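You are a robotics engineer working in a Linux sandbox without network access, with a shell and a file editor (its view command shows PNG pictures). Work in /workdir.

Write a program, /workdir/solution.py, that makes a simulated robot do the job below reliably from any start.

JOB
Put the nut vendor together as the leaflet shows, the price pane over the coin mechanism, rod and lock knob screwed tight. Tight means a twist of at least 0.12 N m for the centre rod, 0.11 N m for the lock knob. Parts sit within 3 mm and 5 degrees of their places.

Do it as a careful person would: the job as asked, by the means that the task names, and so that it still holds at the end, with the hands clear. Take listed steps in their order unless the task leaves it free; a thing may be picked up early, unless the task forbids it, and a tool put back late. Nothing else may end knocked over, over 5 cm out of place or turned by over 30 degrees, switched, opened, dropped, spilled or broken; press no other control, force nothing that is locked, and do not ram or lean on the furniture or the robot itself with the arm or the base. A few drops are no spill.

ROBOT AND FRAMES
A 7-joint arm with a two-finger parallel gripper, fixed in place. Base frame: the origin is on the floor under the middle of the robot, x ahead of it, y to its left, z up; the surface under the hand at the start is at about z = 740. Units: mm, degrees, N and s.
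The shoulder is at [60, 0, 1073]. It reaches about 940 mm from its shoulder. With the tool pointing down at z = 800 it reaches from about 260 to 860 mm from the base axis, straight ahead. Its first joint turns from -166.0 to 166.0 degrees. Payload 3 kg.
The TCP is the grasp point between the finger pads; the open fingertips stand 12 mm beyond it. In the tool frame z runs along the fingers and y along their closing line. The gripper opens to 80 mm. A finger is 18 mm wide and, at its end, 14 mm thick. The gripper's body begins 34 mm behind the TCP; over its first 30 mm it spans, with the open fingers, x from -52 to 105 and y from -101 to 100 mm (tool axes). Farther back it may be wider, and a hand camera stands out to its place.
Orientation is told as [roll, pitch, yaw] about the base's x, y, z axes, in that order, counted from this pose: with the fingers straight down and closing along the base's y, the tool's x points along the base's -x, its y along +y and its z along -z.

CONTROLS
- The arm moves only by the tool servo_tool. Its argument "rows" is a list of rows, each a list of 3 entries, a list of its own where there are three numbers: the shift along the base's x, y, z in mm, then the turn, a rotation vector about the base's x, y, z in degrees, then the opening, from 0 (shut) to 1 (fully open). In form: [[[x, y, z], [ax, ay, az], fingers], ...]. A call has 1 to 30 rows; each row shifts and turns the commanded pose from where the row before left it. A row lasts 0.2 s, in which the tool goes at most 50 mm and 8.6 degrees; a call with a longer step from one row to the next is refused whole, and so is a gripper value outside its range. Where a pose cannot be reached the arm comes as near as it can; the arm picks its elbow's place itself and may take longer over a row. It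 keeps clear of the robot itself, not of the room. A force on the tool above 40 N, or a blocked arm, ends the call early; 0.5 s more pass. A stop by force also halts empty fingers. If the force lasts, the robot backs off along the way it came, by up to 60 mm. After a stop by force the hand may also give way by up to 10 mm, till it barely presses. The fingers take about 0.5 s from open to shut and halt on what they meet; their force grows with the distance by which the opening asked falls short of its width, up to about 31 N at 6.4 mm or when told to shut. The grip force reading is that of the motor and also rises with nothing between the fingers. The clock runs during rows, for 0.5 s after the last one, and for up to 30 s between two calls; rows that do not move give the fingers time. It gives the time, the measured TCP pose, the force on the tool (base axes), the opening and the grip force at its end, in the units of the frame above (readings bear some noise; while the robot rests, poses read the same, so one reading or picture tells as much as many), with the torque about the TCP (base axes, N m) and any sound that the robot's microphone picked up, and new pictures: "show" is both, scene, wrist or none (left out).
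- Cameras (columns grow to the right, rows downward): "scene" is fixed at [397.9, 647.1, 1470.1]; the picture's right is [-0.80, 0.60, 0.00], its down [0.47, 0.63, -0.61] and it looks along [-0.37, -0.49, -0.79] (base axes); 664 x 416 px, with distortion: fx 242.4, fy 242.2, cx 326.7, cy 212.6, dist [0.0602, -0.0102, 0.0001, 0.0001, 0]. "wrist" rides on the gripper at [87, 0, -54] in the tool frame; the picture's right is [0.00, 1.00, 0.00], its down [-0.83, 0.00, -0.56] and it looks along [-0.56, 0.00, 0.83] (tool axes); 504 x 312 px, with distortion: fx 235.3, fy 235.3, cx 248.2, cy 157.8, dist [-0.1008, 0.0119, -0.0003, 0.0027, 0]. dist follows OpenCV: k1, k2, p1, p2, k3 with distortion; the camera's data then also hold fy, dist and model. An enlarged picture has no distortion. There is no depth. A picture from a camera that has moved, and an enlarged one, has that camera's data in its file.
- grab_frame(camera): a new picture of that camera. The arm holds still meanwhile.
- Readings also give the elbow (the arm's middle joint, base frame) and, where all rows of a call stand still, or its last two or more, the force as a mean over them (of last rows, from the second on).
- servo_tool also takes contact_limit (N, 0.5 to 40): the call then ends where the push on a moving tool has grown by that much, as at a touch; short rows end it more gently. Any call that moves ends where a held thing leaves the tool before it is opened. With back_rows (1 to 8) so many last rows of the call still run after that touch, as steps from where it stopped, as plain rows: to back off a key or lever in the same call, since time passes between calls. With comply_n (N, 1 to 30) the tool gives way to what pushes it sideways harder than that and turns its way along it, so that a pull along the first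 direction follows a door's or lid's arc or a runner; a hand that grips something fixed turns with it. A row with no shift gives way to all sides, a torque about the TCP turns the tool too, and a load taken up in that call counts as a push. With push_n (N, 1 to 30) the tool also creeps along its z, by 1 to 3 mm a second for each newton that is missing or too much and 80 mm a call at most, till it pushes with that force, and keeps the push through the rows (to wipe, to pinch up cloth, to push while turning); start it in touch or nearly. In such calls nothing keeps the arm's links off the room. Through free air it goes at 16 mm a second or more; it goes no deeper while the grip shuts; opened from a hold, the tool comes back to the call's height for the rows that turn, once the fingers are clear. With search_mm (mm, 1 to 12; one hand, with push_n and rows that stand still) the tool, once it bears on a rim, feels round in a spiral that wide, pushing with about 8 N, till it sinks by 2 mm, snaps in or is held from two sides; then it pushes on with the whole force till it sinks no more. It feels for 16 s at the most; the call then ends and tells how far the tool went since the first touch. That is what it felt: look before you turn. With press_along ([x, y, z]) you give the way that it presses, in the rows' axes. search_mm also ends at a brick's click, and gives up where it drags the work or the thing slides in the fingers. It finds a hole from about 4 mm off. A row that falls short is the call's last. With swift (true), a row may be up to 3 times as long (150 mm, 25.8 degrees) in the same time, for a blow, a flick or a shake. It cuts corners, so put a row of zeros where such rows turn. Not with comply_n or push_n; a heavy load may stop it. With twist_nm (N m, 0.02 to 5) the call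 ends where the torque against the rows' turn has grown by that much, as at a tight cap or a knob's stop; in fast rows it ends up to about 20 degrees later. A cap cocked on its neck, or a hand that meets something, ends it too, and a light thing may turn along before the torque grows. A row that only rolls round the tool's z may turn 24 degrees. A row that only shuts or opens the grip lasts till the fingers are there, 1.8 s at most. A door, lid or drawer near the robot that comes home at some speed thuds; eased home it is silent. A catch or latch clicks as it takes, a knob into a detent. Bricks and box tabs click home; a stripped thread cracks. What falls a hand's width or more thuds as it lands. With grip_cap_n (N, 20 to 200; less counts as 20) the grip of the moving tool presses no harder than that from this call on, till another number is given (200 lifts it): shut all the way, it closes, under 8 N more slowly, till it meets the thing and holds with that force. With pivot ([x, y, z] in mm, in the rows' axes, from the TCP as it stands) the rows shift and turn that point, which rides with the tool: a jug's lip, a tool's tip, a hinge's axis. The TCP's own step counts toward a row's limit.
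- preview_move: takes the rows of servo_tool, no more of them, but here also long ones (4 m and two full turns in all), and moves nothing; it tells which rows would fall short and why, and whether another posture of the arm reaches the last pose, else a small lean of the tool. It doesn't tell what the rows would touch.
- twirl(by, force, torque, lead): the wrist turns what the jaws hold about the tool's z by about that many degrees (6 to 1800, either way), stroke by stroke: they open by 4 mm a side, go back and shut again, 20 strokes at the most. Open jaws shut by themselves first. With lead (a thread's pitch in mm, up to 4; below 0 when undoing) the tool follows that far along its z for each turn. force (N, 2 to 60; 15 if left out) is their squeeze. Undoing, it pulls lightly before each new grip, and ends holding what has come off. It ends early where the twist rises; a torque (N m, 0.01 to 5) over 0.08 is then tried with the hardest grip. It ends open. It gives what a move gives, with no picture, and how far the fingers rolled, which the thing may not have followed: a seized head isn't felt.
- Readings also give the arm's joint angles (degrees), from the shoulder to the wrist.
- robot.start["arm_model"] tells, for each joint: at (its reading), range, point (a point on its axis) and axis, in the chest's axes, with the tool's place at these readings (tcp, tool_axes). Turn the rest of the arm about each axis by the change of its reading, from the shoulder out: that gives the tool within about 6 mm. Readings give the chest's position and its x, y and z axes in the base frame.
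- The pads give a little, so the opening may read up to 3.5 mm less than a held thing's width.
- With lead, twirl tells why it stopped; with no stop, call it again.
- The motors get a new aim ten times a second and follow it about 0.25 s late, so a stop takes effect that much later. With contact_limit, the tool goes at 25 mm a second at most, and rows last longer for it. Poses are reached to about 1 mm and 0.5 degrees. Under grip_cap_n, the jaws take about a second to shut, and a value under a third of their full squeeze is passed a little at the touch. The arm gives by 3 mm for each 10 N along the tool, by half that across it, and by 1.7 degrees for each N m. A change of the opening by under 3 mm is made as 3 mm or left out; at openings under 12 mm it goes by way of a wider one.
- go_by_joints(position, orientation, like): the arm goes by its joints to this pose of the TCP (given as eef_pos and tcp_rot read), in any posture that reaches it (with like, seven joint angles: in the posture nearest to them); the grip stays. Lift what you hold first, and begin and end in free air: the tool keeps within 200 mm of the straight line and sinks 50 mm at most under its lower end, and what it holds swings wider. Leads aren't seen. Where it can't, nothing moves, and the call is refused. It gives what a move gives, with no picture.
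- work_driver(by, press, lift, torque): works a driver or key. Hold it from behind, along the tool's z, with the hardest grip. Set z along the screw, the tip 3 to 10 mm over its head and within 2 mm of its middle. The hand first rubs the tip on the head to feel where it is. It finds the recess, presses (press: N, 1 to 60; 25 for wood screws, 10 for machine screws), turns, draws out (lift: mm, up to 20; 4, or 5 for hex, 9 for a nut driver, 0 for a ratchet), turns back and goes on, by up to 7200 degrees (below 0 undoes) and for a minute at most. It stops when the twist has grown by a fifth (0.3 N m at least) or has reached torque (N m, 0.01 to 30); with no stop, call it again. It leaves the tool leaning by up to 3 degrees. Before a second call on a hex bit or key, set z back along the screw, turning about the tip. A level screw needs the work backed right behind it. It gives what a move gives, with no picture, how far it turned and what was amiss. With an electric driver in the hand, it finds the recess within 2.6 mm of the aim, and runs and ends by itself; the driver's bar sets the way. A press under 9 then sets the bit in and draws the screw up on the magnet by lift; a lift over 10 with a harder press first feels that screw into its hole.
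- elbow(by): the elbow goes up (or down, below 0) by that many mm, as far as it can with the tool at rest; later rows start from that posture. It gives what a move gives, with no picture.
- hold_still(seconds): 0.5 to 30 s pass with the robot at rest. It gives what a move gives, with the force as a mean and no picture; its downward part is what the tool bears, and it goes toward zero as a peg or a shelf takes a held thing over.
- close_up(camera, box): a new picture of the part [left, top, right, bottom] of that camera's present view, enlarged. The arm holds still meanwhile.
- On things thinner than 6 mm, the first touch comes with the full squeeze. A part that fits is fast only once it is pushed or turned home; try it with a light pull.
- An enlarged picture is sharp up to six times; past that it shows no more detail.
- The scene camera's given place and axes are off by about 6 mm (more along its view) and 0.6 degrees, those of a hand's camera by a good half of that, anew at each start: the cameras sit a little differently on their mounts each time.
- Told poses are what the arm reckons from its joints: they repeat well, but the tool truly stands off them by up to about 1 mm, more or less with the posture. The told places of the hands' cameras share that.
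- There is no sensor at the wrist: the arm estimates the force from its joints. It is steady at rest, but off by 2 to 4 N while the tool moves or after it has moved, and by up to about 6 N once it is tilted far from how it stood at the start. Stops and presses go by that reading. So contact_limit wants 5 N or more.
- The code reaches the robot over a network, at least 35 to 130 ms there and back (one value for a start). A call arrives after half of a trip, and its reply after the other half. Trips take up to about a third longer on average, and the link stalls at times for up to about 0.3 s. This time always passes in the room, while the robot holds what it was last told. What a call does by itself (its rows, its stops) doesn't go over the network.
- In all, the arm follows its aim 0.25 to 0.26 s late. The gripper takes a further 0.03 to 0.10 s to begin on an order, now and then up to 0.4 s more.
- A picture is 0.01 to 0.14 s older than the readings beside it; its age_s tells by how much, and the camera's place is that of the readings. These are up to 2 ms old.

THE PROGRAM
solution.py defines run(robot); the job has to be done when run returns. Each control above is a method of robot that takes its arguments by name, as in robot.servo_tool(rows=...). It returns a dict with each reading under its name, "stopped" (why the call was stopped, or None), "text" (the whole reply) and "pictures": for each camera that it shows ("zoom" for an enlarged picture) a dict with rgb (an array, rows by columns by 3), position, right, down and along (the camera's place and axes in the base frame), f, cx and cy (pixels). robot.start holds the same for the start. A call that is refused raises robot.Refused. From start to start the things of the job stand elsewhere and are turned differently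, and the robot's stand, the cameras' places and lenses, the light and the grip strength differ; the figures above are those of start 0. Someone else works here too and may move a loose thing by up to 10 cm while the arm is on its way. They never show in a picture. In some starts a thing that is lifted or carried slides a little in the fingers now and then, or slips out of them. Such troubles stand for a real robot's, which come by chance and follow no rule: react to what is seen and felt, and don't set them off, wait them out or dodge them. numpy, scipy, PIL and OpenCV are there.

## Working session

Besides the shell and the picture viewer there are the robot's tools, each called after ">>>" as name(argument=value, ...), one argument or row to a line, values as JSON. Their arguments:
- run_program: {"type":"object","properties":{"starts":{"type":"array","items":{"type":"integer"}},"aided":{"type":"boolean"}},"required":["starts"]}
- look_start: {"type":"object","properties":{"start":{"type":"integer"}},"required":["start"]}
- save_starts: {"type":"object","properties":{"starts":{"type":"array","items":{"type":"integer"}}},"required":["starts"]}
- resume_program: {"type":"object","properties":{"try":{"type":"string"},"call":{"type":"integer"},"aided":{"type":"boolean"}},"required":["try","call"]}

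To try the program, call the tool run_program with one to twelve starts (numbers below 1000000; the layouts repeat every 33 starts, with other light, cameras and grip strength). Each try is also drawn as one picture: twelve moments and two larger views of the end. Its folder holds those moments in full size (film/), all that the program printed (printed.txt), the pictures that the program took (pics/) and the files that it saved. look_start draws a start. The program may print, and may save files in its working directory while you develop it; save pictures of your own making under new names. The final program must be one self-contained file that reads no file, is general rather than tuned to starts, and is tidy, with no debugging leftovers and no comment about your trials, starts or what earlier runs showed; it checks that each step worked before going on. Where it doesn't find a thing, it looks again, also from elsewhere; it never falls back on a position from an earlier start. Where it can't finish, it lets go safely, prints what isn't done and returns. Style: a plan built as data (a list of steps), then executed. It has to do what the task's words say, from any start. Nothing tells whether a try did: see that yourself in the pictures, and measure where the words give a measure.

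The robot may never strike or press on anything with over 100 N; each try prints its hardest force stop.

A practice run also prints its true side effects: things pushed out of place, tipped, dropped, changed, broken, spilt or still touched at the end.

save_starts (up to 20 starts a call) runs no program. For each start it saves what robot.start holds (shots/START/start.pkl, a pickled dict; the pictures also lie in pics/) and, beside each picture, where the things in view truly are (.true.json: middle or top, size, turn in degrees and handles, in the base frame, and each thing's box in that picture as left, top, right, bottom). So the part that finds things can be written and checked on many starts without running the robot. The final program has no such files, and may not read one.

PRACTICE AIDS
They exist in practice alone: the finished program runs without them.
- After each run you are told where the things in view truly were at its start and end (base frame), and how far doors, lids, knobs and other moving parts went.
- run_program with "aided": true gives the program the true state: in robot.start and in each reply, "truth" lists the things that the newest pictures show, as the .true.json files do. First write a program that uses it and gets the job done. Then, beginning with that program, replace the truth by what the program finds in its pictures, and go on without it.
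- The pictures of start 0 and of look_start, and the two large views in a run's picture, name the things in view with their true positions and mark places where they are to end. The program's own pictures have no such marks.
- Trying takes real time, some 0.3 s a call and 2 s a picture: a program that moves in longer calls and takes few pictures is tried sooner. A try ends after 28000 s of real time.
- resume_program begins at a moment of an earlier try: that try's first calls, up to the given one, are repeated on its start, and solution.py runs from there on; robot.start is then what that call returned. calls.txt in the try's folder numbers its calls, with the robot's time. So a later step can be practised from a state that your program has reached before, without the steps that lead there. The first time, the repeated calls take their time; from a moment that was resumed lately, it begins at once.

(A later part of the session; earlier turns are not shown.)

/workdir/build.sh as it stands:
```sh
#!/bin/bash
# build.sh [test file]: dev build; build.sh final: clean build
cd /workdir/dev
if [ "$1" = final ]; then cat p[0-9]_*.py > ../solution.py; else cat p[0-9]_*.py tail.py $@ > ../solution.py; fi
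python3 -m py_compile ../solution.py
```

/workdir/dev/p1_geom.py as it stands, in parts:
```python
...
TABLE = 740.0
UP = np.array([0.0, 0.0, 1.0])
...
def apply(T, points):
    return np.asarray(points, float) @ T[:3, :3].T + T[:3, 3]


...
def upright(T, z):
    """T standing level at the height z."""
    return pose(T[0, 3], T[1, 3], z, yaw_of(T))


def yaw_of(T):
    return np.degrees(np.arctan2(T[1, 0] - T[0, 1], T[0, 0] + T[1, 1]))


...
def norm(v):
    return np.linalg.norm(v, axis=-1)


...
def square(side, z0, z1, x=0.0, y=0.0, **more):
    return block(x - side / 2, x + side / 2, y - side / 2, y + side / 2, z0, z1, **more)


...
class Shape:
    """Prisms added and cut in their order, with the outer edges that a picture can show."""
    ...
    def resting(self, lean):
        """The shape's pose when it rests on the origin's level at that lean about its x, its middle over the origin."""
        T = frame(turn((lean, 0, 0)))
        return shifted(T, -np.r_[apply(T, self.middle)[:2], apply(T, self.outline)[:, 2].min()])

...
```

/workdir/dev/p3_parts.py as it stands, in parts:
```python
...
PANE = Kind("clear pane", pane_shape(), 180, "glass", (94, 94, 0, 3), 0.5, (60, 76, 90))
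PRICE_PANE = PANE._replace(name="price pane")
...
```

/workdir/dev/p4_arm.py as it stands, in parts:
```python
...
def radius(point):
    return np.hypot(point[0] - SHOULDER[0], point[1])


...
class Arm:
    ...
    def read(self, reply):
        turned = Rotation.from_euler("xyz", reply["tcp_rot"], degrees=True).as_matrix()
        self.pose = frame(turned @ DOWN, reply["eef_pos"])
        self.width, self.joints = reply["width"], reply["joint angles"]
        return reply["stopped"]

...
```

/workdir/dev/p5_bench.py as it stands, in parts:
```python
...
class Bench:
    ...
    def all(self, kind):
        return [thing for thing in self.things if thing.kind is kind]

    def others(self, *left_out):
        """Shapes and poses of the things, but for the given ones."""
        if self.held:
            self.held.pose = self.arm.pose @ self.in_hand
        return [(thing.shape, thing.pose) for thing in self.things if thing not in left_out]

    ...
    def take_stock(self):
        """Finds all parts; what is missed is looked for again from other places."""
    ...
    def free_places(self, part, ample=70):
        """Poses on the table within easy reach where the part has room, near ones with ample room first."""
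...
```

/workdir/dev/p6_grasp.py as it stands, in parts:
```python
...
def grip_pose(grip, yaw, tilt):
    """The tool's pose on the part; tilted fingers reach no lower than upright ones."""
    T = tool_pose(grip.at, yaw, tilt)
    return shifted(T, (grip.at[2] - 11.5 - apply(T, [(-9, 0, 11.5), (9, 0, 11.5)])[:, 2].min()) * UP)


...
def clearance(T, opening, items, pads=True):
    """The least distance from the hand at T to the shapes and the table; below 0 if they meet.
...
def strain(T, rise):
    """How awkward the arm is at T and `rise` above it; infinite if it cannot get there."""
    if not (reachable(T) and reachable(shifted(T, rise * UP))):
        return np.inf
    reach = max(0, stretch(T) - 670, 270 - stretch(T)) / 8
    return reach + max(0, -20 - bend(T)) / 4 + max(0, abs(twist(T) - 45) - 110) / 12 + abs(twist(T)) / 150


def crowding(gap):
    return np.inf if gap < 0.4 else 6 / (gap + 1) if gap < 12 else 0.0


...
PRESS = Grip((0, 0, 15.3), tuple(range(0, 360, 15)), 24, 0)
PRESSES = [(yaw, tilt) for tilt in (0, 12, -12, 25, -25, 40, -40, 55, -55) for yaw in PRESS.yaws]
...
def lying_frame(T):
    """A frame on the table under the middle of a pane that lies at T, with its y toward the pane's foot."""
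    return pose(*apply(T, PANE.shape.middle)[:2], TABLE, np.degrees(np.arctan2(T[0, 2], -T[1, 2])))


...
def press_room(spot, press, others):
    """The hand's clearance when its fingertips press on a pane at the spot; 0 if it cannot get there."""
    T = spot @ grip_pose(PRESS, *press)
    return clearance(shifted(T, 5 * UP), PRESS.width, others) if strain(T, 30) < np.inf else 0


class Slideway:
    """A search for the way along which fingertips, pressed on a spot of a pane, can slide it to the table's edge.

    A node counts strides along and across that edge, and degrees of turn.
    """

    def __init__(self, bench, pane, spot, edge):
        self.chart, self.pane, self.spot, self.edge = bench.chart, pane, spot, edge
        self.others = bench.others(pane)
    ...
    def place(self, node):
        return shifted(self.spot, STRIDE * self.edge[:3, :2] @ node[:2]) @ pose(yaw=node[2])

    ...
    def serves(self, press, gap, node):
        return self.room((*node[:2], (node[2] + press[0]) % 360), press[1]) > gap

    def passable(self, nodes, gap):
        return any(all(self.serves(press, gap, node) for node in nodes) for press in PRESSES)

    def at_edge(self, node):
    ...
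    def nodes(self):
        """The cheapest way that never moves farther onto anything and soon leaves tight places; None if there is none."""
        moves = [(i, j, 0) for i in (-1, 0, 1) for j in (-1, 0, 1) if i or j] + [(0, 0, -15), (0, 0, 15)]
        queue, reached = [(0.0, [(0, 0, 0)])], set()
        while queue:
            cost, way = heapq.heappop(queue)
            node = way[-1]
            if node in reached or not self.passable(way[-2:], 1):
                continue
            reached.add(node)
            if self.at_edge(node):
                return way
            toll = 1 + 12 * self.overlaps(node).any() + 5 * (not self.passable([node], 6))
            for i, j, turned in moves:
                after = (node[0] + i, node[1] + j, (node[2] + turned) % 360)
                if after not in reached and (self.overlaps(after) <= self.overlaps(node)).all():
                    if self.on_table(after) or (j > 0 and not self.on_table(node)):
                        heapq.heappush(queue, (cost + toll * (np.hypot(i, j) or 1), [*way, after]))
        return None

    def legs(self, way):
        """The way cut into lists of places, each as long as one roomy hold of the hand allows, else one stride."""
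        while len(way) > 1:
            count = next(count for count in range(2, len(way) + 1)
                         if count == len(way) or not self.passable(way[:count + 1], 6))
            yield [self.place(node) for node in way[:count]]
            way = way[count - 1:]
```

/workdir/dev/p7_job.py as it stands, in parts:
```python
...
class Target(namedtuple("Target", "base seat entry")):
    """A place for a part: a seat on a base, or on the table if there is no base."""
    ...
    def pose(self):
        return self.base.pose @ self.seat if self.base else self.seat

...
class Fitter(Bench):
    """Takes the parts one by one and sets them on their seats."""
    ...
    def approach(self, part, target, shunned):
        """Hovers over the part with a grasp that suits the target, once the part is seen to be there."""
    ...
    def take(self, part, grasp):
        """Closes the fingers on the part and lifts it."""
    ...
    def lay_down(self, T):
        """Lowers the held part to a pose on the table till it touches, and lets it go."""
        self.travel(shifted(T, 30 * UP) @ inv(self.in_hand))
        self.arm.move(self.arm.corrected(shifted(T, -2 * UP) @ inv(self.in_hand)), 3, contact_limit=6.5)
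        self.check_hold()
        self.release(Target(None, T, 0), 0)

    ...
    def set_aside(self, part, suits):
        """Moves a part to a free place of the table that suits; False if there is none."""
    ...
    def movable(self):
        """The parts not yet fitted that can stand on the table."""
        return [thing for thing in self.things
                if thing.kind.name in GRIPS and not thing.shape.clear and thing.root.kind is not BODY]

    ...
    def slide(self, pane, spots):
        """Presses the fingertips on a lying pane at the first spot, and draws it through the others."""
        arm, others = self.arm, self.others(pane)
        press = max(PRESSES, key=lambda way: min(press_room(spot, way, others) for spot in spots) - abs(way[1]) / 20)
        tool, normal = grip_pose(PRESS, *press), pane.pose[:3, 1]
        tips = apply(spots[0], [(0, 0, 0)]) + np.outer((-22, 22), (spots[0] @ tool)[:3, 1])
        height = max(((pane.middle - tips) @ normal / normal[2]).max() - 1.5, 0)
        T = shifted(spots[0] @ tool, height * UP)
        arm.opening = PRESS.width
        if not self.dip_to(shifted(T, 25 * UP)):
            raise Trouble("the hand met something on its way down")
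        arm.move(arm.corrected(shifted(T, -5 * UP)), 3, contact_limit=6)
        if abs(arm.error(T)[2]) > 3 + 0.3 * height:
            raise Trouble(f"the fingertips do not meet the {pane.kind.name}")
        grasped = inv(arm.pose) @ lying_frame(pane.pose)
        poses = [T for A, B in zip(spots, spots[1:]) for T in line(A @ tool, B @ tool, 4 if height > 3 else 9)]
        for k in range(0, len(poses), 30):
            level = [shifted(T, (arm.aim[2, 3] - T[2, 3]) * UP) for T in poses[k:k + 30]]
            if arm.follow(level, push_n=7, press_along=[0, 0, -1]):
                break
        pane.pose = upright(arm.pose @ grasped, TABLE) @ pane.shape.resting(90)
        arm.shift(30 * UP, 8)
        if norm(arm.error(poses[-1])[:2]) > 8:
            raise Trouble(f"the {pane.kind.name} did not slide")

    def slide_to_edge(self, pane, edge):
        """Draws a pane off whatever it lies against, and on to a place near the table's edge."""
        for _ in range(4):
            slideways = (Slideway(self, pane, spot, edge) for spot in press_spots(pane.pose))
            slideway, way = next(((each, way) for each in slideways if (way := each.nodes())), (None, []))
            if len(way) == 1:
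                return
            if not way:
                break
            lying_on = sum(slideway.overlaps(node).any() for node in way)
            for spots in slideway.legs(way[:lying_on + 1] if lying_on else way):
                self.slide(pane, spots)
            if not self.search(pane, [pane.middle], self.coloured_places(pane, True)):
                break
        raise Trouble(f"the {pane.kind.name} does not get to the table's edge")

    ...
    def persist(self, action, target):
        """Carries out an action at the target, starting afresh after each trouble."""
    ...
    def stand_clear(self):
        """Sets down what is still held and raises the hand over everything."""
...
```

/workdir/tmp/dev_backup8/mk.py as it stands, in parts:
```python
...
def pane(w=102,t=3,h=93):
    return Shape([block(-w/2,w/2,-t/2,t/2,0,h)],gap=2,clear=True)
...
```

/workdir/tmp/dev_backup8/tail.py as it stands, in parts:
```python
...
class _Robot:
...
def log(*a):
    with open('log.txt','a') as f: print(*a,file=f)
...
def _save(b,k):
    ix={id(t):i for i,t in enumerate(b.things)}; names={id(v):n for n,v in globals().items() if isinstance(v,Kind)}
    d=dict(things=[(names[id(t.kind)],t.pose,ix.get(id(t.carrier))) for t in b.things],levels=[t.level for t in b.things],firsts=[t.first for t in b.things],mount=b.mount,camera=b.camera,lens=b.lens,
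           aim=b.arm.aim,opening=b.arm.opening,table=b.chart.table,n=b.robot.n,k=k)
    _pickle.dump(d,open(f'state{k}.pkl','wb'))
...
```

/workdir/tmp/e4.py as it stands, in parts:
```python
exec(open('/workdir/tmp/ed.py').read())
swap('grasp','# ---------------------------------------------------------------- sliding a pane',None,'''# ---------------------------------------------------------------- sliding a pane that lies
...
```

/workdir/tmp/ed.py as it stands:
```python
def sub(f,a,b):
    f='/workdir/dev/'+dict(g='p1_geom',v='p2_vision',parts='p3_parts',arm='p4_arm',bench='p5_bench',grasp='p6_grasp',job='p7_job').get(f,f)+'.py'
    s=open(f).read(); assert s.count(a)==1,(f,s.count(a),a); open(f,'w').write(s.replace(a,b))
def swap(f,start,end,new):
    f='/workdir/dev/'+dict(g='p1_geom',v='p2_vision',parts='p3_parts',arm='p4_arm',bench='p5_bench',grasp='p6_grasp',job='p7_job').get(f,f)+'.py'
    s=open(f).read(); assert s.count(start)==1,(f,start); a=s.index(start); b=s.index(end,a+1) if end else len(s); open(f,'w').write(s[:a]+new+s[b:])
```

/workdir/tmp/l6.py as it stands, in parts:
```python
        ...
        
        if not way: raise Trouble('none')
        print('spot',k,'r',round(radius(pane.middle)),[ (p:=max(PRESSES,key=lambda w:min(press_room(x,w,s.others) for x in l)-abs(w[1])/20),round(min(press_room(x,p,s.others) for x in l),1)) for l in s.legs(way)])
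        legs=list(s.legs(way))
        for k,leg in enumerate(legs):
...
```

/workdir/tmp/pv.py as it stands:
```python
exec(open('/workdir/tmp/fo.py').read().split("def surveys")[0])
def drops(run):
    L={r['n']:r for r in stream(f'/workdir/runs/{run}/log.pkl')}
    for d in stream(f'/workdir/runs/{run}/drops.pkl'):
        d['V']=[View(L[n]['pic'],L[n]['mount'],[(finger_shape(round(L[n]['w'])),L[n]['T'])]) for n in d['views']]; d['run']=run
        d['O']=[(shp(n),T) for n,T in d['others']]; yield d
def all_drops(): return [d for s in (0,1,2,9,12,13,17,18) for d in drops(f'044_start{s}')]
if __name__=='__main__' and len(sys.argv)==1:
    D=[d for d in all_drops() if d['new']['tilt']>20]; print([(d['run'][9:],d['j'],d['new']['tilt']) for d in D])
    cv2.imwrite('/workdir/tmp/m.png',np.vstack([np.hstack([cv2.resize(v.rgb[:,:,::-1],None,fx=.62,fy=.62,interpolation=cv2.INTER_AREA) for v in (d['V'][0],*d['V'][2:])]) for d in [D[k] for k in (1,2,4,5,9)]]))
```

```bash
cd /workdir && cat tmp/ed.py && cat > tmp/e1.py <<'EOF'
exec(open('/workdir/tmp/ed.py').read())
swap('grasp', "    def legs(self, way):", None, '''    def legs(self, way):
        """The way cut into stretches that one hold of the hand serves, each with that hold and its places."""
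        def merit(press):
            rooms = np.minimum.accumulate([min(self.room_for(press, node), 12) for node in way])
            count = int((rooms > np.clip(rooms[1] - 2, 1, 6)).sum())
            return (count > 1) * (20 + min(count, 12) + rooms[count - 1] - abs(press[1]) / 4), count, press

        while len(way) > 1:
            _, count, press = max(merit(press) for press in PRESSES if self.room_for(press, way[1]) > 1)
            yield press, [self.place(node) for node in way[:count]]
            way = way[count - 1:]
''') if False else None
EOF
sed -n 1,133p dev/p3_parts.py | grep -n -i "pane\|edge"; cat dev/t_pdrop.py
```

```text
def sub(f,a,b):
    f='/workdir/dev/'+dict(g='p1_geom',v='p2_vision',parts='p3_parts',arm='p4_arm',bench='p5_bench',grasp='p6_grasp',job='p7_job').get(f,f)+'.py'
    s=open(f).read(); assert s.count(a)==1,(f,s.count(a),a); open(f,'w').write(s.replace(a,b))
def swap(f,start,end,new):
    f='/workdir/dev/'+dict(g='p1_geom',v='p2_vision',parts='p3_parts',arm='p4_arm',bench='p5_bench',grasp='p6_grasp',job='p7_job').get(f,f)+'.py'
    s=open(f).read(); assert s.count(start)==1,(f,start); a=s.index(start); b=s.index(end,a+1) if end else len(s); open(f,'w').write(s[:a]+new+s[b:])
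7:    return Shape([square(141, 0, 8, edges=""), square(130.3, 8, 84.5, edges="ts"),
8:                  square(120.1, 12, 84.5, cut=True, edges="t"),
10:                  block(-24, 24, -85, -65, 8, 34, edges=""), block(-60, 60, 12.4, 15.4, 12, 22, edges="t"),
11:                  disc(12, 12, 112.3), disc(6, 112.3, 128, edges="s")])
15:    return Shape([block(-29.85, 29.85, -6.05, -3.25, 0, 44, edges="ts"),
16:                  block(-24.4, 24.4, -3.25, 2.5, 0, 44, edges="ts"),
17:                  block(-24.4, 24.4, 2.5, 3.3, 0, 35.8, edges=""),
18:                  block(-29.85, 29.85, 3.3, 6.05, 0, 35.8, edges="ts"),
20:                  block(-16.3, 16.3, -19.5, -9.2, 13, 19.5, edges="t")], 1.2)
24:    return Shape([block(-57.7, 57.7, -20.15, 20.15, 0, 49.8, edges="t"),
25:                  block(-55.4, 55.4, -17.8, 17.8, 2, 49.8, cut=True, edges="t"),
30:    return Shape([square(118, 0, 6.7, edges=""), square(130, 6.7, 26.8), disc(84.2, 10.9, 26.8, cut=True),
31:                  *[square(14.6, 10.9, 26.8, x, y, cut=True, edges="t") for x, y in CORNERS],
32:                  disc(12.8, 0, 10.9, cut=True, edges="t"), disc(20.6, 0, 10.9, 0, -27, cut=True, edges="t"),
37:    return Shape([disc(81.7, 0, 13.7), disc(21.5, 13.7, 23.8), disc(13, 0, 23.8, cut=True, edges="t"),
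38:                  *[disc(22.9, 0, 13.7, x, y, cut=True, edges="t") for x, y in POCKETS]], 1.5)
42:    return Shape([disc(22.1, 0, 12.1), disc(27.1, 12.1, 20.2), disc(21, 12.1, 20.2, cut=True, edges="t")], 1.0)
48:    return Shape([disc(25.8, 0, 2.7), Prism(0, 2.7, sector, edges="t"),
50:                  disc(7.1, 0, 2.7, cut=True, edges="t"), disc(5, 0, 2.7, 0, -47, cut=True, edges="t")], 1.0)
54:    return Shape([disc(16, 0, 79), disc(5.9, 79, 110, edges="s")], 1.0)
58:    return Shape([square(5.8, 0, 110, edges="t"),
62:def pane_shape():
67:    return Shape([square(132.9, 0, 10), disc(39.3, 10, 21.5), disc(7.4, 0, 21.5, cut=True, edges="t")])
71:    return Shape([disc(26.8, 0, 15, edges=""), disc(22, 15, 19.1, edges="t"), disc(7, 0, 8, cut=True, edges="")], 0.7)
75:    return Shape([block(-55, 55, -75, 75, 0, 19.6), square(18, 5, 19.6, *ROD_HOLE, cut=True, edges="t"),
76:                  *[square(16.4, 5, 19.6, x, y, cut=True, edges="t") for x, y in POST_HOLES]])
79:def pane_rack_shape():
81:                  *[block(-53, 53, y - 2.25, y + 2.25, 5, 19.6, cut=True, edges="t") for y in SLOTS]])
85:    """The leaning leaflet and its easel, as steps that begin at its lower edge."""
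98:# enough: the share of its edges that must fit a picture
112:PANE = Kind("clear pane", pane_shape(), 180, "glass", (94, 94, 0, 3), 0.5, (60, 76, 90))
113:PRICE_PANE = PANE._replace(name="price pane")
117:PANE_RACK = Kind("pane rack", pane_rack_shape(), 180, "wood", (124, 150, 0, 19))
119:TABLE_EDGE = Kind("table's edge", Shape([block(-250, 250, 0, 500, -20, 0, edges="t")], 5.0), 360)
120:PANE_SIDES = Shape([block(-51, 51, -1.5, 1.5, 0, 93, edges="s")], 1.0, clear=True)
def _pane_drop(b,part,target,rng):
    "practice only: lets go of a pane on its way to the vendor"
    g=b.approach(part,target,[])
    if not g: return False
    b.take(part,g); a=b.arm
    above=shifted(target.pose@pose(yaw=g.turn),(target.entry+20)*UP)@inv(b.in_hand)
    if a.wound_up(80): b.unwind()
    poses=b.route(b.lookouts(above,target)[0])
    s=25+np.cumsum(norm(np.diff([a.aim[:3,3]]+[p[:3,3] for p in poses],axis=0)))
    dist=rng.uniform(60,110) if rng.random()<0.35 else rng.uniform(110,s[-1])
    k=min(int(np.searchsorted(s,dist)),len(poses)-1); poses=(poses+[poses[-1]]*3)[:k+3]
    if k>26: a.follow(poses[:k-20]); poses=poses[k-20:]; k=20
    rows=a.rows(poses)
    for r in rows[k:]: r[2]=(g.grip.width+6)/80
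    a.call(b.robot.servo_tool,rows=rows); a.aim=a.pose; a.opening=g.grip.width+6
    log('DROP',part.kind.name,'after',round(dist),'of',round(s[-1]),'moved',(poses[k][:3,3]-(b.home.pose@g.tool)[:3,3]).round())
    return True
def run(robot):
    b=Fitter(_Robot(robot)); b.take_stock(); rng=np.random.default_rng(int(robot.start['pictures']['wrist']['f']*1000))
    try:
        for k in range(8):
            _save(b,k); b.do(PLAN[k]._replace(thread=None),PLAN[k+1:])
        b.look_ahead(PLAN[8:])
    except Trouble as e: print('GAVE UP',e); return
    _save(b,8); log(f'STEP 8 after call {b.robot.n}')
    for j,(part,target) in enumerate([*b.errands(PLAN[8]),*b.errands(PLAN[9])]):
        try:
            if not _pane_drop(b,part,target,rng): continue
            b.gripped=1000; b.recover(target); _save(b,20+j); n=b.robot.n
            rep=robot.grab_frame(camera='scene'); b.robot.n+=1; cv2.imwrite(f'scene{j}.png',rep['pictures']['scene']['rgb'][:,:,::-1])
            truth=rep.get('truth',[]); truth=[t for t in (truth['things'] if isinstance(truth,dict) else truth) if 'pane' in t['name'] and 'rack' not in t['name']]
            middle=np.r_[part.middle[:2],TABLE+(60 if part.carrier else 20)]; views=[]
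            for turned in (0,90):
                b.overlook(middle,turned); views.append(b.picture().n)
            old=[t.middle for t in b.things if t is not part and t.shape.clear]
            new=max(truth,key=lambda t:min([norm(np.array(t['centre'])-o) for o in old+_gone]+[999]),default=None)
            if new is not None: middle=np.array(new['centre'])+np.r_[rng.normal(0,8,2),0]; _gone.append(np.array(new['centre']))
            around=middle+80*SIX_WAYS; b.overlook(middle); views.append(b.picture(around).n)
            for turned in (0,90):
                b.go_above(b.aimed(middle,300,turned,0)); views.append(b.picture(around).n)
            with open('drops.pkl','ab') as f: _pickle.dump(dict(j=j,n=n,views=views,truth=truth,new=new,belief=part.pose,home=bool(part.carrier),others=_items(b.others(part)),price=part.kind is PRICE_PANE,middle=middle),f)
            log('RESULT',j,n,part.middle.round(),new)
        except Trouble as e:
            log('SKIP',j,e); b.recover(target)
        b.held=None; b.things.remove(part)
_gone=[]
```

```bash
cd /workdir && cat > tmp/e1.py <<'EOF'
exec(open('/workdir/tmp/ed.py').read())
swap('grasp', "    def legs(self, way):", None, '''    def legs(self, way):
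        """The way cut into lists of places that one hold of the hand serves; roomy and upright holds come first."""
        while len(way) > 1:
            demand = next(demand for demand in ((6, 25), (3, 25), (6,), (1,)) if self.passable(way[:2], *demand))
            count = max(count for count in range(2, len(way) + 1) if self.passable(way[:count], *demand))
            yield [self.place(node) for node in way[:count]]
            way = way[count - 1:]
''')
sub('grasp', '''    def passable(self, nodes, gap):
        return any(all(self.serves(press, gap, node) for node in nodes) for press in PRESSES)
''', '''    def passable(self, nodes, gap, tilt=90):
        return any(all(self.serves(press, gap, node) for node in nodes) for press in PRESSES if abs(press[1]) <= tilt)
''')
sub('grasp', '''class Slideway:''', '''def best_press(spots, others):
    """The tool's pose on a spot that leaves the hand most room at all the spots, with little tilt."""
    def merit(press):
        return -crowding(min(press_room(spot, press, others) for spot in spots)) - abs(press[1]) / 50

    return grip_pose(PRESS, *max(PRESSES, key=merit))


class Slideway:''')
sub('job', '''        arm, others = self.arm, self.others(pane)
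        press = max(PRESSES, key=lambda way: min(press_room(spot, way, others) for spot in spots) - abs(way[1]) / 20)
        tool, normal = grip_pose(PRESS, *press), pane.pose[:3, 1]
''', '''        arm, tool, normal = self.arm, best_press(spots, self.others(pane)), pane.pose[:3, 1]
''')
sub('job', '''            if not way:
                break
            lying_on''', '''            if not way and not self.clear_round(pane):
                break
            lying_on''')
sub('job', '''    def slide_to_edge(self, pane, edge):''', '''    def clear_round(self, pane):
        """Sets the nearest loose part aside; False if there is none near the pane."""
        def away(T):
            return norm(T[:3, 3] - pane.middle)

        nearest = min(self.movable(), key=lambda part: away(part.pose))
        return away(nearest.pose) < 200 and self.set_aside(nearest, lambda T: away(T) > 260)

    def slide_to_edge(self, pane, edge):''')
EOF
python3 tmp/e1.py
cat > dev/t_flat.py <<'EOF'
def _truth(b,near):
    rep=b.robot.grab_frame(camera='scene'); t=rep['truth']; t=t['things'] if isinstance(t,dict) else t
    cv2.imwrite(f'scene{b.robot.n}.png',rep['pictures']['scene']['rgb'][:,:,::-1])
    t=[x for x in t if 'pane' in x['name'] and 'rack' not in x['name']]
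    t=min(t,key=lambda x:norm(np.array(x['centre'])-near),default=None)
    return t and (t['name'],t['centre'],t['yaw'],t['tilt'])
def _tw(name):
    f=getattr(Fitter,name)
    def g(b,pane,*a):
        log(f'  #{b.robot.n} > {name}')
        try: return f(b,pane,*a)
        finally:
            p=b.arm.pose@b.in_hand if b.held else pane.pose
            log(f'  #{b.robot.n} < {name} belief',apply(p,pane.shape.middle).round(1),round(yaw_of(lying_frame(p)),1),'F',b.arm.force,'truth',_truth(b,pane.middle))
    setattr(Fitter,name,g)
for _n in ('slide','reach_under','tip_up','take_fallen','find_pane'): _tw(_n)
def run(robot):
    b=Fitter(_Robot(robot)); b.take_stock(); a=b.arm
    price=int(robot.start['pictures']['wrist']['f']*1000)%2
    part=min(b.all(PRICE_PANE if price else PANE),key=lambda p:radius(p.middle))
    g=b.approach(part,Target(None,part.pose,0),[]); b.take(part,g); home=b.home
    part.shape=Shape([square(130,0,3)]); places=b.free_places(part,120); part.shape=PANE.shape
    for P in places:
        Ts=[P@pose(yaw=y)@pose(0,25,0)@part.shape.resting(22) for y in (0,180)]
        Ts=[T for T in Ts if strain(T@g.tool,45)<5 and clearance(T@g.tool,13,b.others(part))>5]
        if Ts: break
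    b.lay_down(Ts[0]); part.astray=True; part.pose=upright(part.pose,TABLE)
    _save(b,30); log('STATE 30 after call',b.robot.n)
    try: b.persist(functools.partial(b.seat,part,home,[],[]),home); print('OK')
    except Trouble as e: print('GAVE UP',e)
    b.stand_clear()
EOF
./build.sh t_flat.py; rm tmp/w_*.png; (OMP_NUM_THREADS=1 python3 tmp/l6.py 0 & OMP_NUM_THREADS=1 python3 tmp/l6.py 1; wait) 2>&1 | cut -c1-250
```

```text
044_start1 3 none 2s 216 0
044_start0 3 none 4s 216 0
spot 0 r 625 [((135, -25), np.float64(8.8)), ((15, 40), np.float64(8.8)), ((90, 25), np.float64(8.8))]
044_start12 3 30 [6, 4, 22] touch 0 36s 30788
spot 1 r 651 [((0, -25), np.float64(6.6)), ((0, -25), np.float64(3.2)), ((345, -25), np.float64(3.2)), ((330, -25), np.float64(3.2)), ((315, -25), np.float64(3.2)), ((300, -25), np.float64(3.2)), ((285, -25), np.float64(3.2)), ((270, -25), np.float64
044_start9 3 29 [6, 2, 2, 2, 2, 2, 2, 3, 2, 3, 13] touch 2 43s 22400
044_start13 3 none 0s 216 0
044_start18 0 none 1s 216 0
spot 0 r 630 [((300, 40), np.float64(8.8)), ((150, 0), np.float64(8.8))]
044_start17 3 30 [21, 10] touch 0 38s 30152
spot 0 r 778 [((240, 12), np.float64(2.6)), ((255, 25), np.float64(1.3)), ((240, 25), np.float64(2.5)), ((225, 25), np.float64(2.4)), ((240, 12), np.float64(1.7))]
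044_start18 3 26 [3, 2, 2, 2, 21] touch 0 20s 9351
```

```bash
cd /workdir && python3 - <<'EOF'
exec(open('/workdir/tmp/ed.py').read())
sub('grasp','5 * (not self.passable([node], 6))','5 * (not self.passable([node], 6, 25))')
EOF
./build.sh t_flat.py
```

```text
(no output)
```

>>> run_program(
  starts=[0,2,5,9],
  aided=true,
)

```text
start 0: the program ran to its end; ended at 437 s after 200 calls; force stops 0; side effects: none; picture: runs/047_start0/film.png
truly, at the start (base frame, mm): coin drawer middle [486.0, 70.0, 775.0], turned 26.0 degrees; coin mechanism middle [433.0, 140.0, 762.0], turned 10.0 degrees; hopper deck middle [479.0, 472.0, 761.0], turned 42.0 degrees; portion wheel middle [345.0, 214.0, 752.0], turned 84.0 degrees; portion sleeve middle [262.0, 326.0, 750.0], turned 3.0 degrees; portion sleeve middle [184.0, 451.0, 750.0], turned 163.0 degrees; portion sleeve middle [439.0, 605.0, 750.0], turned -40.0 degrees; chute cover middle [307.0, 405.0, 750.0], turned -18.0 degrees; corner post middle [755.0, -18.0, 800.0], turned -76.0 degrees; corner post middle [769.0, -72.0, 800.0], turned -76.0 degrees; corner post middle [804.0, -6.0, 800.0], turned -76.0 degrees; corner post middle [817.0, -60.0, 800.0], turned -76.0 degrees; clear pane middle [792.0, 310.0, 791.0], turned -25.0 degrees; clear pane middle [777.0, 278.0, 791.0], turned -25.0 degrees; clear pane middle [762.0, 245.0, 791.0], turned -25.0 degrees; price pane middle [746.0, 212.0, 791.0], turned -25.0 degrees
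truly, at the end (base frame, mm): coin drawer middle [486.0, 70.0, 775.0], turned 26.0 degrees; coin mechanism middle [433.0, 140.0, 762.0], turned 10.0 degrees; hopper deck middle [479.0, 472.0, 761.0], turned 42.0 degrees; portion wheel middle [345.0, 214.0, 752.0], turned 84.0 degrees; portion sleeve middle [262.0, 326.0, 750.0], turned 3.0 degrees; portion sleeve middle [184.0, 451.0, 750.0], turned 163.0 degrees; portion sleeve middle [439.0, 605.0, 750.0], turned -40.0 degrees; chute cover middle [307.0, 405.0, 750.0], turned -18.0 degrees; corner post middle [755.0, -18.0, 800.0], turned -76.0 degrees; corner post middle [769.0, -72.0, 800.0], turned -76.0 degrees; corner post middle [804.0, -6.0, 800.0], turned -76.0 degrees; corner post middle [817.0, -60.0, 800.0], turned -76.0 degrees; clear pane middle [807.0, 344.0, 791.0], turned -25.0 degrees; clear pane middle [792.0, 311.0, 791.0], turned -25.0 degrees; clear pane middle [608.0, -12.0, 741.0], turned -57.0 degrees; price pane middle [762.0, 247.0, 791.0], turned -25.0 degrees
GAVE UP the pane rack is not where it is expected

start 2: the program crashed; ended at 132 s after 64 calls; force stops 0; side effects: vd pane2 is still touched; picture: runs/047_start2/film.png
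truly, at the start (base frame, mm): coin drawer middle [844.0, 381.0, 775.0], turned -62.0 degrees; coin mechanism middle [641.0, -45.0, 762.0], turned -2.0 degrees; hopper deck middle [501.0, 476.0, 761.0], turned -144.0 degrees; portion wheel middle [326.0, 302.0, 752.0], turned 50.0 degrees; portion sleeve middle [348.0, 465.0, 750.0], turned -132.0 degrees; portion sleeve middle [163.0, 446.0, 750.0], turned -113.0 degrees; portion sleeve middle [150.0, 560.0, 750.0], turned -8.0 degrees; chute cover middle [264.0, 409.0, 750.0], turned 56.0 degrees; corner post middle [791.0, 0.0, 800.0], turned -26.0 degrees; corner post middle [841.0, -24.0, 800.0], turned -26.0 degrees; corner post middle [812.0, 45.0, 800.0], turned -26.0 degrees; corner post middle [863.0, 21.0, 800.0], turned -26.0 degrees; clear pane middle [734.0, 184.0, 791.0], turned -43.0 degrees; clear pane middle [710.0, 157.0, 791.0], turned -43.0 degrees; clear pane middle [685.0, 131.0, 791.0], turned -43.0 degrees; price pane middle [660.0, 105.0, 791.0], turned -43.0 degrees
truly, at the end (base frame, mm): coin drawer middle [844.0, 381.0, 775.0], turned -62.0 degrees; coin mechanism middle [641.0, -45.0, 762.0], turned -2.0 degrees; hopper deck middle [501.0, 476.0, 761.0], turned -144.0 degrees; portion wheel middle [326.0, 302.0, 752.0], turned 50.0 degrees; portion sleeve middle [348.0, 465.0, 750.0], turned -132.0 degrees; portion sleeve middle [163.0, 446.0, 750.0], turned -113.0 degrees; portion sleeve middle [150.0, 560.0, 750.0], turned -8.0 degrees; chute cover middle [264.0, 409.0, 750.0], turned 56.0 degrees; corner post middle [791.0, 0.0, 800.0], turned -26.0 degrees; corner post middle [841.0, -24.0, 800.0], turned -26.0 degrees; corner post middle [812.0, 45.0, 800.0], turned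 -26.0 degrees; corner post middle [863.0, 21.0, 800.0], turned -26.0 degrees; clear pane middle [734.0, 184.0, 791.0], turned -43.0 degrees; clear pane middle [710.0, 157.0, 791.0], turned -43.0 degrees; clear pane middle [683.0, 130.0, 816.0], turned -43.0 degrees; price pane middle [660.0, 105.0, 791.0], turned -43.0 degrees
Traceback (most recent call last):
  File "solution.py", line 2514, in run
    b.lay_down(Ts[0]); part.astray=True; part.pose=upright(part.pose,TABLE)
               ^^
UnboundLocalError: cannot access local variable 'Ts' where it is not associated with a value

start 5: the program ran to its end; ended at 512 s after 227 calls; force stops 0; side effects: none; picture: runs/047_start5/film.png
truly, at the start (base frame, mm): coin drawer middle [738.0, -199.0, 775.0], turned 87.0 degrees; coin mechanism middle [348.0, -289.0, 762.0], turned 126.0 degrees; hopper deck middle [498.0, 288.0, 761.0], turned -155.0 degrees; portion wheel middle [328.0, -58.0, 752.0], turned 31.0 degrees; portion sleeve middle [445.0, 487.0, 750.0], turned -147.0 degrees; portion sleeve middle [435.0, 579.0, 750.0], turned 82.0 degrees; portion sleeve middle [296.0, 627.0, 750.0], turned -165.0 degrees; chute cover middle [348.0, 412.0, 750.0], turned 25.0 degrees; corner post middle [505.0, -225.0, 800.0], turned -93.0 degrees; corner post middle [502.0, -281.0, 800.0], turned -93.0 degrees; corner post middle [555.0, -228.0, 800.0], turned -93.0 degrees; corner post middle [552.0, -284.0, 800.0], turned -93.0 degrees; clear pane middle [593.0, -70.0, 791.0], turned -95.0 degrees; clear pane middle [557.0, -67.0, 791.0], turned -95.0 degrees; clear pane middle [521.0, -64.0, 791.0], turned -95.0 degrees; price pane middle [486.0, -61.0, 791.0], turned -95.0 degrees
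truly, at the end (base frame, mm): coin drawer middle [738.0, -210.0, 775.0], turned 82.0 degrees; coin mechanism middle [348.0, -289.0, 762.0], turned 126.0 degrees; hopper deck middle [498.0, 288.0, 761.0], turned -155.0 degrees; portion wheel middle [328.0, -58.0, 752.0], turned 31.0 degrees; portion sleeve middle [445.0, 487.0, 750.0], turned -147.0 degrees; portion sleeve middle [435.0, 579.0, 750.0], turned 82.0 degrees; portion sleeve middle [296.0, 627.0, 750.0], turned -165.0 degrees; chute cover middle [348.0, 412.0, 750.0], turned 25.0 degrees; corner post middle [505.0, -225.0, 800.0], turned -93.0 degrees; corner post middle [502.0, -281.0, 800.0], turned -93.0 degrees; corner post middle [555.0, -228.0, 800.0], turned -93.0 degrees; corner post middle [552.0, -284.0, 800.0], turned -93.0 degrees; clear pane middle [501.0, -61.0, 791.0], turned -95.0 degrees; clear pane middle [466.0, -59.0, 791.0], turned -95.0 degrees; clear pane middle [735.0, -96.0, 741.0], turned -169.0 degrees; price pane middle [394.0, -53.0, 791.0], turned -95.0 degrees
GAVE UP the pane rack is not where it is expected

start 9: the program crashed; ended at 264 s after 103 calls; force stops 0; side effects: none; picture: runs/047_start9/film.png
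truly, at the start (base frame, mm): coin drawer middle [627.0, 26.0, 775.0], turned 21.0 degrees; coin mechanism middle [490.0, 99.0, 762.0], turned 9.0 degrees; hopper deck middle [258.0, 646.0, 761.0], turned -147.0 degrees; portion wheel middle [154.0, 524.0, 752.0], turned 116.0 degrees; portion sleeve middle [79.0, 479.0, 750.0], turned 111.0 degrees; portion sleeve middle [-9.0, 564.0, 750.0], turned -41.0 degrees; portion sleeve middle [-53.0, 680.0, 750.0], turned 164.0 degrees; chute cover middle [-46.0, 826.0, 750.0], turned -36.0 degrees; corner post middle [693.0, 357.0, 800.0], turned -58.0 degrees; corner post middle [722.0, 309.0, 800.0], turned -58.0 degrees; corner post middle [735.0, 383.0, 800.0], turned -58.0 degrees; corner post middle [765.0, 335.0, 800.0], turned -58.0 degrees; clear pane middle [568.0, 421.0, 791.0], turned -47.0 degrees; clear pane middle [541.0, 397.0, 791.0], turned -47.0 degrees; clear pane middle [515.0, 372.0, 791.0], turned -47.0 degrees; price pane middle [488.0, 348.0, 791.0], turned -47.0 degrees
truly, at the end (base frame, mm): coin drawer middle [627.0, 26.0, 775.0], turned 21.0 degrees; coin mechanism middle [490.0, 99.0, 762.0], turned 9.0 degrees; hopper deck middle [258.0, 646.0, 761.0], turned -147.0 degrees; portion wheel middle [154.0, 524.0, 752.0], turned 116.0 degrees; portion sleeve middle [79.0, 479.0, 750.0], turned 111.0 degrees; portion sleeve middle [-9.0, 564.0, 750.0], turned -41.0 degrees; portion sleeve middle [-53.0, 680.0, 750.0], turned 164.0 degrees; chute cover middle [-46.0, 826.0, 750.0], turned -36.0 degrees; corner post middle [693.0, 357.0, 800.0], turned -58.0 degrees; corner post middle [722.0, 309.0, 800.0], turned -58.0 degrees; corner post middle [735.0, 383.0, 800.0], turned -58.0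 degrees; corner post middle [765.0, 335.0, 800.0], turned -58.0 degrees; clear pane middle [568.0, 421.0, 791.0], turned -47.0 degrees; clear pane middle [541.0, 397.0, 791.0], turned -47.0 degrees; clear pane middle [387.0, 230.0, 741.0], turned -146.0 degrees; price pane middle [488.0, 348.0, 791.0], turned -47.0 degrees
Traceback (most recent call last):
  File "solution.py", line 2516, in run
    try: b.persist(functools.partial(b.seat,part,home,[],[]),home); print('OK')
         ~~~~~~~~~^^^^^^^^^^^^^^^^^^^^^^^^^^^^^^^^^^^^^^^^^^^^^^^^
  File "solution.py", line 2307, in persist
    return action()
  File "solution.py", line 2285, in seat
    self.take_fallen(part, target)
    ~~~~~~~~~~~~~~~~^^^^^^^^^^^^^^
  File "solution.py", line 2498, in g
    try: return f(b,pane,*a)
                ~^^^^^^^^^^^
  File "solution.py", line 2248, in take_fallen
    self.hang_over(pane)
    ~~~~~~~~~~~~~~^^^^^^
  File "solution.py", line 2205, in hang_over
    self.slide_to_edge(pane, edge)
    ~~~~~~~~~~~~~~~~~~^^^^^^^^^^^^
  File "solution.py", line 2196, in slide_to_edge
    for spots in slideway.legs(way[:lying_on + 1] if lying_on else way):
                 ^^^^^^^^^^^^^
AttributeError: 'NoneType' object has no attribute 'legs'
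```

```bash
cd /workdir && for s in 0; do grep -v "^     *[0-9]* \(inspect\|calibrate\)" runs/047_start$s/log.txt | cut -c1-220 | sed -n 1,120p; done
```

```text
  #10 unwind [-68. -22.  29. 124.  -4.  89. -46.]
  #16 unwind [ 11.  14.  -9.  86.  -7.  91. -43.]
  #38 unwind [ 73.  12.   0.  88.  -9.  90. -41.]
  #59 unwind [-24.   6.   1.  98.   1.  75. -46.]
    65 recheck PANE_RACK 0.87/802 at [767.9 259.9 740.4] -24.9 d [0.31 0.72 0.38] [-0.1 -0.   0. ]
  #65 approach cost 2.2 at(0, 0, 89) tilt 0 skew 0 tw -44>-44 st 654 early 0
  #68 take width 2.2 F[ 0.5 -1.1 -0.7]
  #68 lay_down lean -0>22 tilt 0>0 grip (0, 0, 89) at [ 30. 530. 741.]
STATE 30 after call 74
  #74 > find_pane
  #76 unwind [ 56.  12.  33.  91.   9.  96. -47.]
  #82 unwind [ 95.  10.   8.  92. -19. 103. -37.]
    84 match_fallen ? 0.37/372 at [ 91.9 594.1 741.3] -46.8 d [31.86 -6.21 -0.01] [ -0.   -0.  -46.9]
    fallen 84 PANE 60 0.72/1112 lean 89 [ 59.4 561.2   3.8] place [ 60. 560.   0.]
    84 match_fallen ? 0.58/372 at [ 91.1 593.5 741.6] -45.4 d [ 31.12 -11.63   0.17] [  0.   -0.  -45.4]
    fallen 84 PANE 76 0.70/1112 lean 90 [ 59.4 561.1   3.6] place [ 60. 560.   0.]
    84 match_fallen ? 0.97/366 at [ 92.2 594.  740.9] -44.7 d [ 32.18 -12.5   -0.57] [  0.    0.  -44.7]
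    fallen 84 PANE 90 0.69/1112 lean 90 [ 59.4 561.1   3.6] place [ 60. 560.   0.]
  #88 search SEARCH clear pane True lean 89 [ 59. 561.   4.] carrier None
  #88 < find_pane belief [ 59.4 561.2 743.8] -44.6 F [1.6 0.1 2. ] truth ('clear pane', [59.0, 561.0, 741.0], 135.0, 90)
  #89 > take_fallen
  #89 > slide
  #92 dip_to True 82
   #93 stop: stopped in row 11: the force on the tool changed by as much as was ask
  #95 < slide belief [ 60.6 528.7 741.5] -44.6 F [ 0.1 -0.2 -0.2] truth ('clear pane', [61.0, 530.0, 741.0], 135.0, 90)
    98 match_fallen ? 0.35/372 at [ 30.3 498.2 741.3] 138.0 d [-30.32 -70.75  -0.02] [ -0.   0. 138.]
    fallen 98 PANE 60 0.75/1110 lean 90 [ 60.9 529.5   3.2] place [ 61. 529.   0.]
    98 match_fallen ? 0.55/368 at [ 27.5 495.8 741.4] 136.3 d [-33.09 -78.    -0.05] [ -0.    0.  136.3]
    fallen 98 PANE 76 0.75/1110 lean 90 [ 60.9 529.5   3.2] place [ 61. 529.   0.]
    98 match_fallen ? 0.97/366 at [ 28.3 496.3 741. ] 135.3 d [-32.3  -78.84  -0.53] [  0.   -0.  135.3]
    fallen 98 PANE 90 0.74/1112 lean 90 [ 60.9 529.5   3.1] place [ 61. 529.   0.]
  #102 search SEARCH clear pane True lean 90 [ 61. 530.   3.] carrier None
    104 hang_over TABLE_EDGE 0.92/38 at [ 13.5 452.5 740. ] -45.1 d [  9.94 -21.53   0.  ] [-0.   0.   0.8]
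  #104 > slide
  #106 dip_to True 83
   #107 stop: stopped in row 10: the force on the tool changed by as much as was ask
  #109 < slide belief [ 13.8 482.2 741.5] -45.4 F [0.6 0.5 0.3] truth ('clear pane', [14.0, 483.0, 741.0], 135.0, 90)
  #110 > reach_under
  #113 dip_to True 61
  #113 < reach_under belief [ 13.8 482.2 741.5] -45.4 F [3.8 2.1 0.5] truth ('clear pane', [14.0, 483.0, 741.0], 135.0, 90)
  #117 take width 2.2 F[ 3.2  1.5 -2.5]
  #118 < take_fallen belief [ 61.9 528.5 844.3] -18.6 F [ 1.1 -0.1  1.9] truth ('clear pane', [61.0, 529.0, 842.0], 135.0, 180)
    end 122 -0.5
    end 123 -1.6
    123 inhand PANE 0.69/116 at [728.4 174.4 774.9] 155.5 d [ 0.72  0.21 -2.17] [-0.1 -0.2  0. ]
    end 125 -0.7
    end 126 -1.2
    126 inhand PANE 0.28/114 at [720.2 156.  776. ] 155.5 d [-0.57 -0.29  0.52] [ 0.1  0.2 -0. ]
    127 recheck PANE_RACK 0.88/870 at [768.1 260.2 740.2] -24.9 d [0.19 0.29 0.21] [-0. -0. -0.]
    129 recheck PANE_RACK 0.58/802 at [767.2 259.2 740.2] -24.9 d [-0.9  -0.95  0.24] [-0.  -0.  -0.1]
  #129 mouth [-0.01  0.01] 0.00
  #134 land [ 0.07  0.24  0.09  0.26  0.21 -0.03]
   #135 stop: stopped in row 5: the force on the tool changed by as much as was aske
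   #136 stop: stopped in row 3: the force on the tool changed by as much as was aske
  #136 insert JAM left 15.7 off(0, 0) F[ 0.6 -1.1  2.2]
    end 139 -0.8
    end 140 -1.4
    140 inhand PANE 0.23/116 at [728.3 175.4 779.1] 155.1 d [ 0.01  0.11 -0.29] [0. 0. 0.]
    end 142 -0.4
    end 143 -1.2
    143 inhand PANE 0.73/114 at [719.6 157.4 779.6] 155.0 d [ 0.29 -0.25  0.35] [-0.1 -0.1 -0. ]
    144 recheck PANE_RACK 0.37/871 at [770.  264.3 739.9] -24.9 d [ 2.85  5.09 -0.08] [-0. -0. -0.]
TROUBLE the pane rack is not where it is expected
    end 148 -0.3
    end 149 -1.0
    149 inhand PANE 0.69/110 at [726.  173.7 780.2] -25.2 d [-0.15 -0.26  0.3 ] [-0. -0.  0.]
    end 151 -0.4
    end 152 -1.0
    152 inhand PANE 0.29/110 at [717.8 155.9 780.5] -25.2 d [ 0.06 -0.14 -0.02] [-0.  -0.1  0. ]
    153 recheck PANE_RACK 0.38/856 at [768.2 259.8 740.2] -25.0 d [0.99 0.53 0.15] [-0.  -0.  -0.1]
TROUBLE the pane rack is not where it is expected
    end 156 -0.1
    end 157 -0.8
    157 inhand PANE 0.63/110 at [726.  174.5 779.9] -25.2 d [-0.06  0.47  0.34] [ 0.   0.1 -0. ]
    end 159 -0.4
    end 160 -1.4
    160 inhand PANE 0.65/110 at [717.3 156.  779.8] -25.2 d [-0.27 -0.76 -0.9 ] [ 0.  0. -0.]
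    161 recheck PANE_RACK 0.37/853 at [768.3 259.8 740.2] -25.0 d [1.13 0.6  0.16] [-0.  -0.  -0.1]
TROUBLE the pane rack is not where it is expected
    end 164 -0.1
    end 165 -0.9
    165 inhand PANE 0.68/110 at [726.1 175.  780.4] -25.2 d [0.32 0.96 0.76] [ 0.  0. -0.]
    end 167 -0.2
    end 168 -0.8
    168 inhand PANE 0.56/110 at [717.7 156.7 780.9] -25.2 d [ 0.1  -0.16  0.13] [-0.  -0.1  0. ]
    169 recheck PANE_RACK 0.37/857 at [768.2 259.9 740.2] -25.0 d [0.97 0.64 0.19] [-0.  -0.  -0.1]
TROUBLE the pane rack is not where it is expected
    end 172 -0.2
    end 173 -0.9
    173 inhand PANE 0.57/110 at [717.4 155.6 779.5] -25.2 d [-0.25 -0.43 -0.14] [ 0.  0. -0.]
    end 175 -0.4
    end 176 -1.1
    176 inhand PANE 0.15/110 at [706.6 132.9 779.3] -25.2 d [ 0.17  0.03 -0.32] [-0. -0.  0.]
    177 recheck PANE_RACK 0.44/791 at [768.2 259.8 740.3] -25.0 d [0.99 0.62 0.28] [-0.  -0.  -0.1]
TROUBLE the pane rack is not where it is expected
    end 180 -0.3
    end 181 -1.0
    181 inhand PANE 0.71/110 at [726.  174.4 779.9] -25.2 d [0.11 0.39 0.16] [ 0.  0. -0.]
    end 183 -0.6
    end 184 -1.0
    184 inhand PANE 0.51/113 at [717.8 155.9 779.4] -25.2 d [ 0.14 -0.51 -0.05] [-0.1 -0.2  0. ]
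    185 recheck PANE_RACK 0.37/853 at [768.4 259.9 740.2] -25.0 d [1.19 0.63 0.24] [-0.  -0.  -0.1]
TROUBLE the pane rack is not where it is expected
    end 188 -0.5
    end 189 -1.1
    189 inhand PANE 0.66/112 at [726.  174.  779.2] -25.2 d [-0.1   0.16 -0.12] [ 0.   0.1 -0. ]
    end 191 -0.5
    end 192 -1.2
    192 inhand PANE 0.54/112 at [717.6 156.3 779.6] -25.2 d [ 0.04  0.2  -0.14] [ 0.  0. -0.]
    193 recheck PANE_RACK 0.38/855 at [768.4 260.  740.3] -25.0 d [1.22 0.73 0.3 ] [-0.  -0.  -0.1]
TROUBLE the pane rack is not where it is expected
  #193 lay_down lean -0>0 tilt 0>0 grip (0, 0, 89) at [578. -45. 740.]
   #196 stop: stopped in row 11: the force on the tool changed by as much as was ask
```

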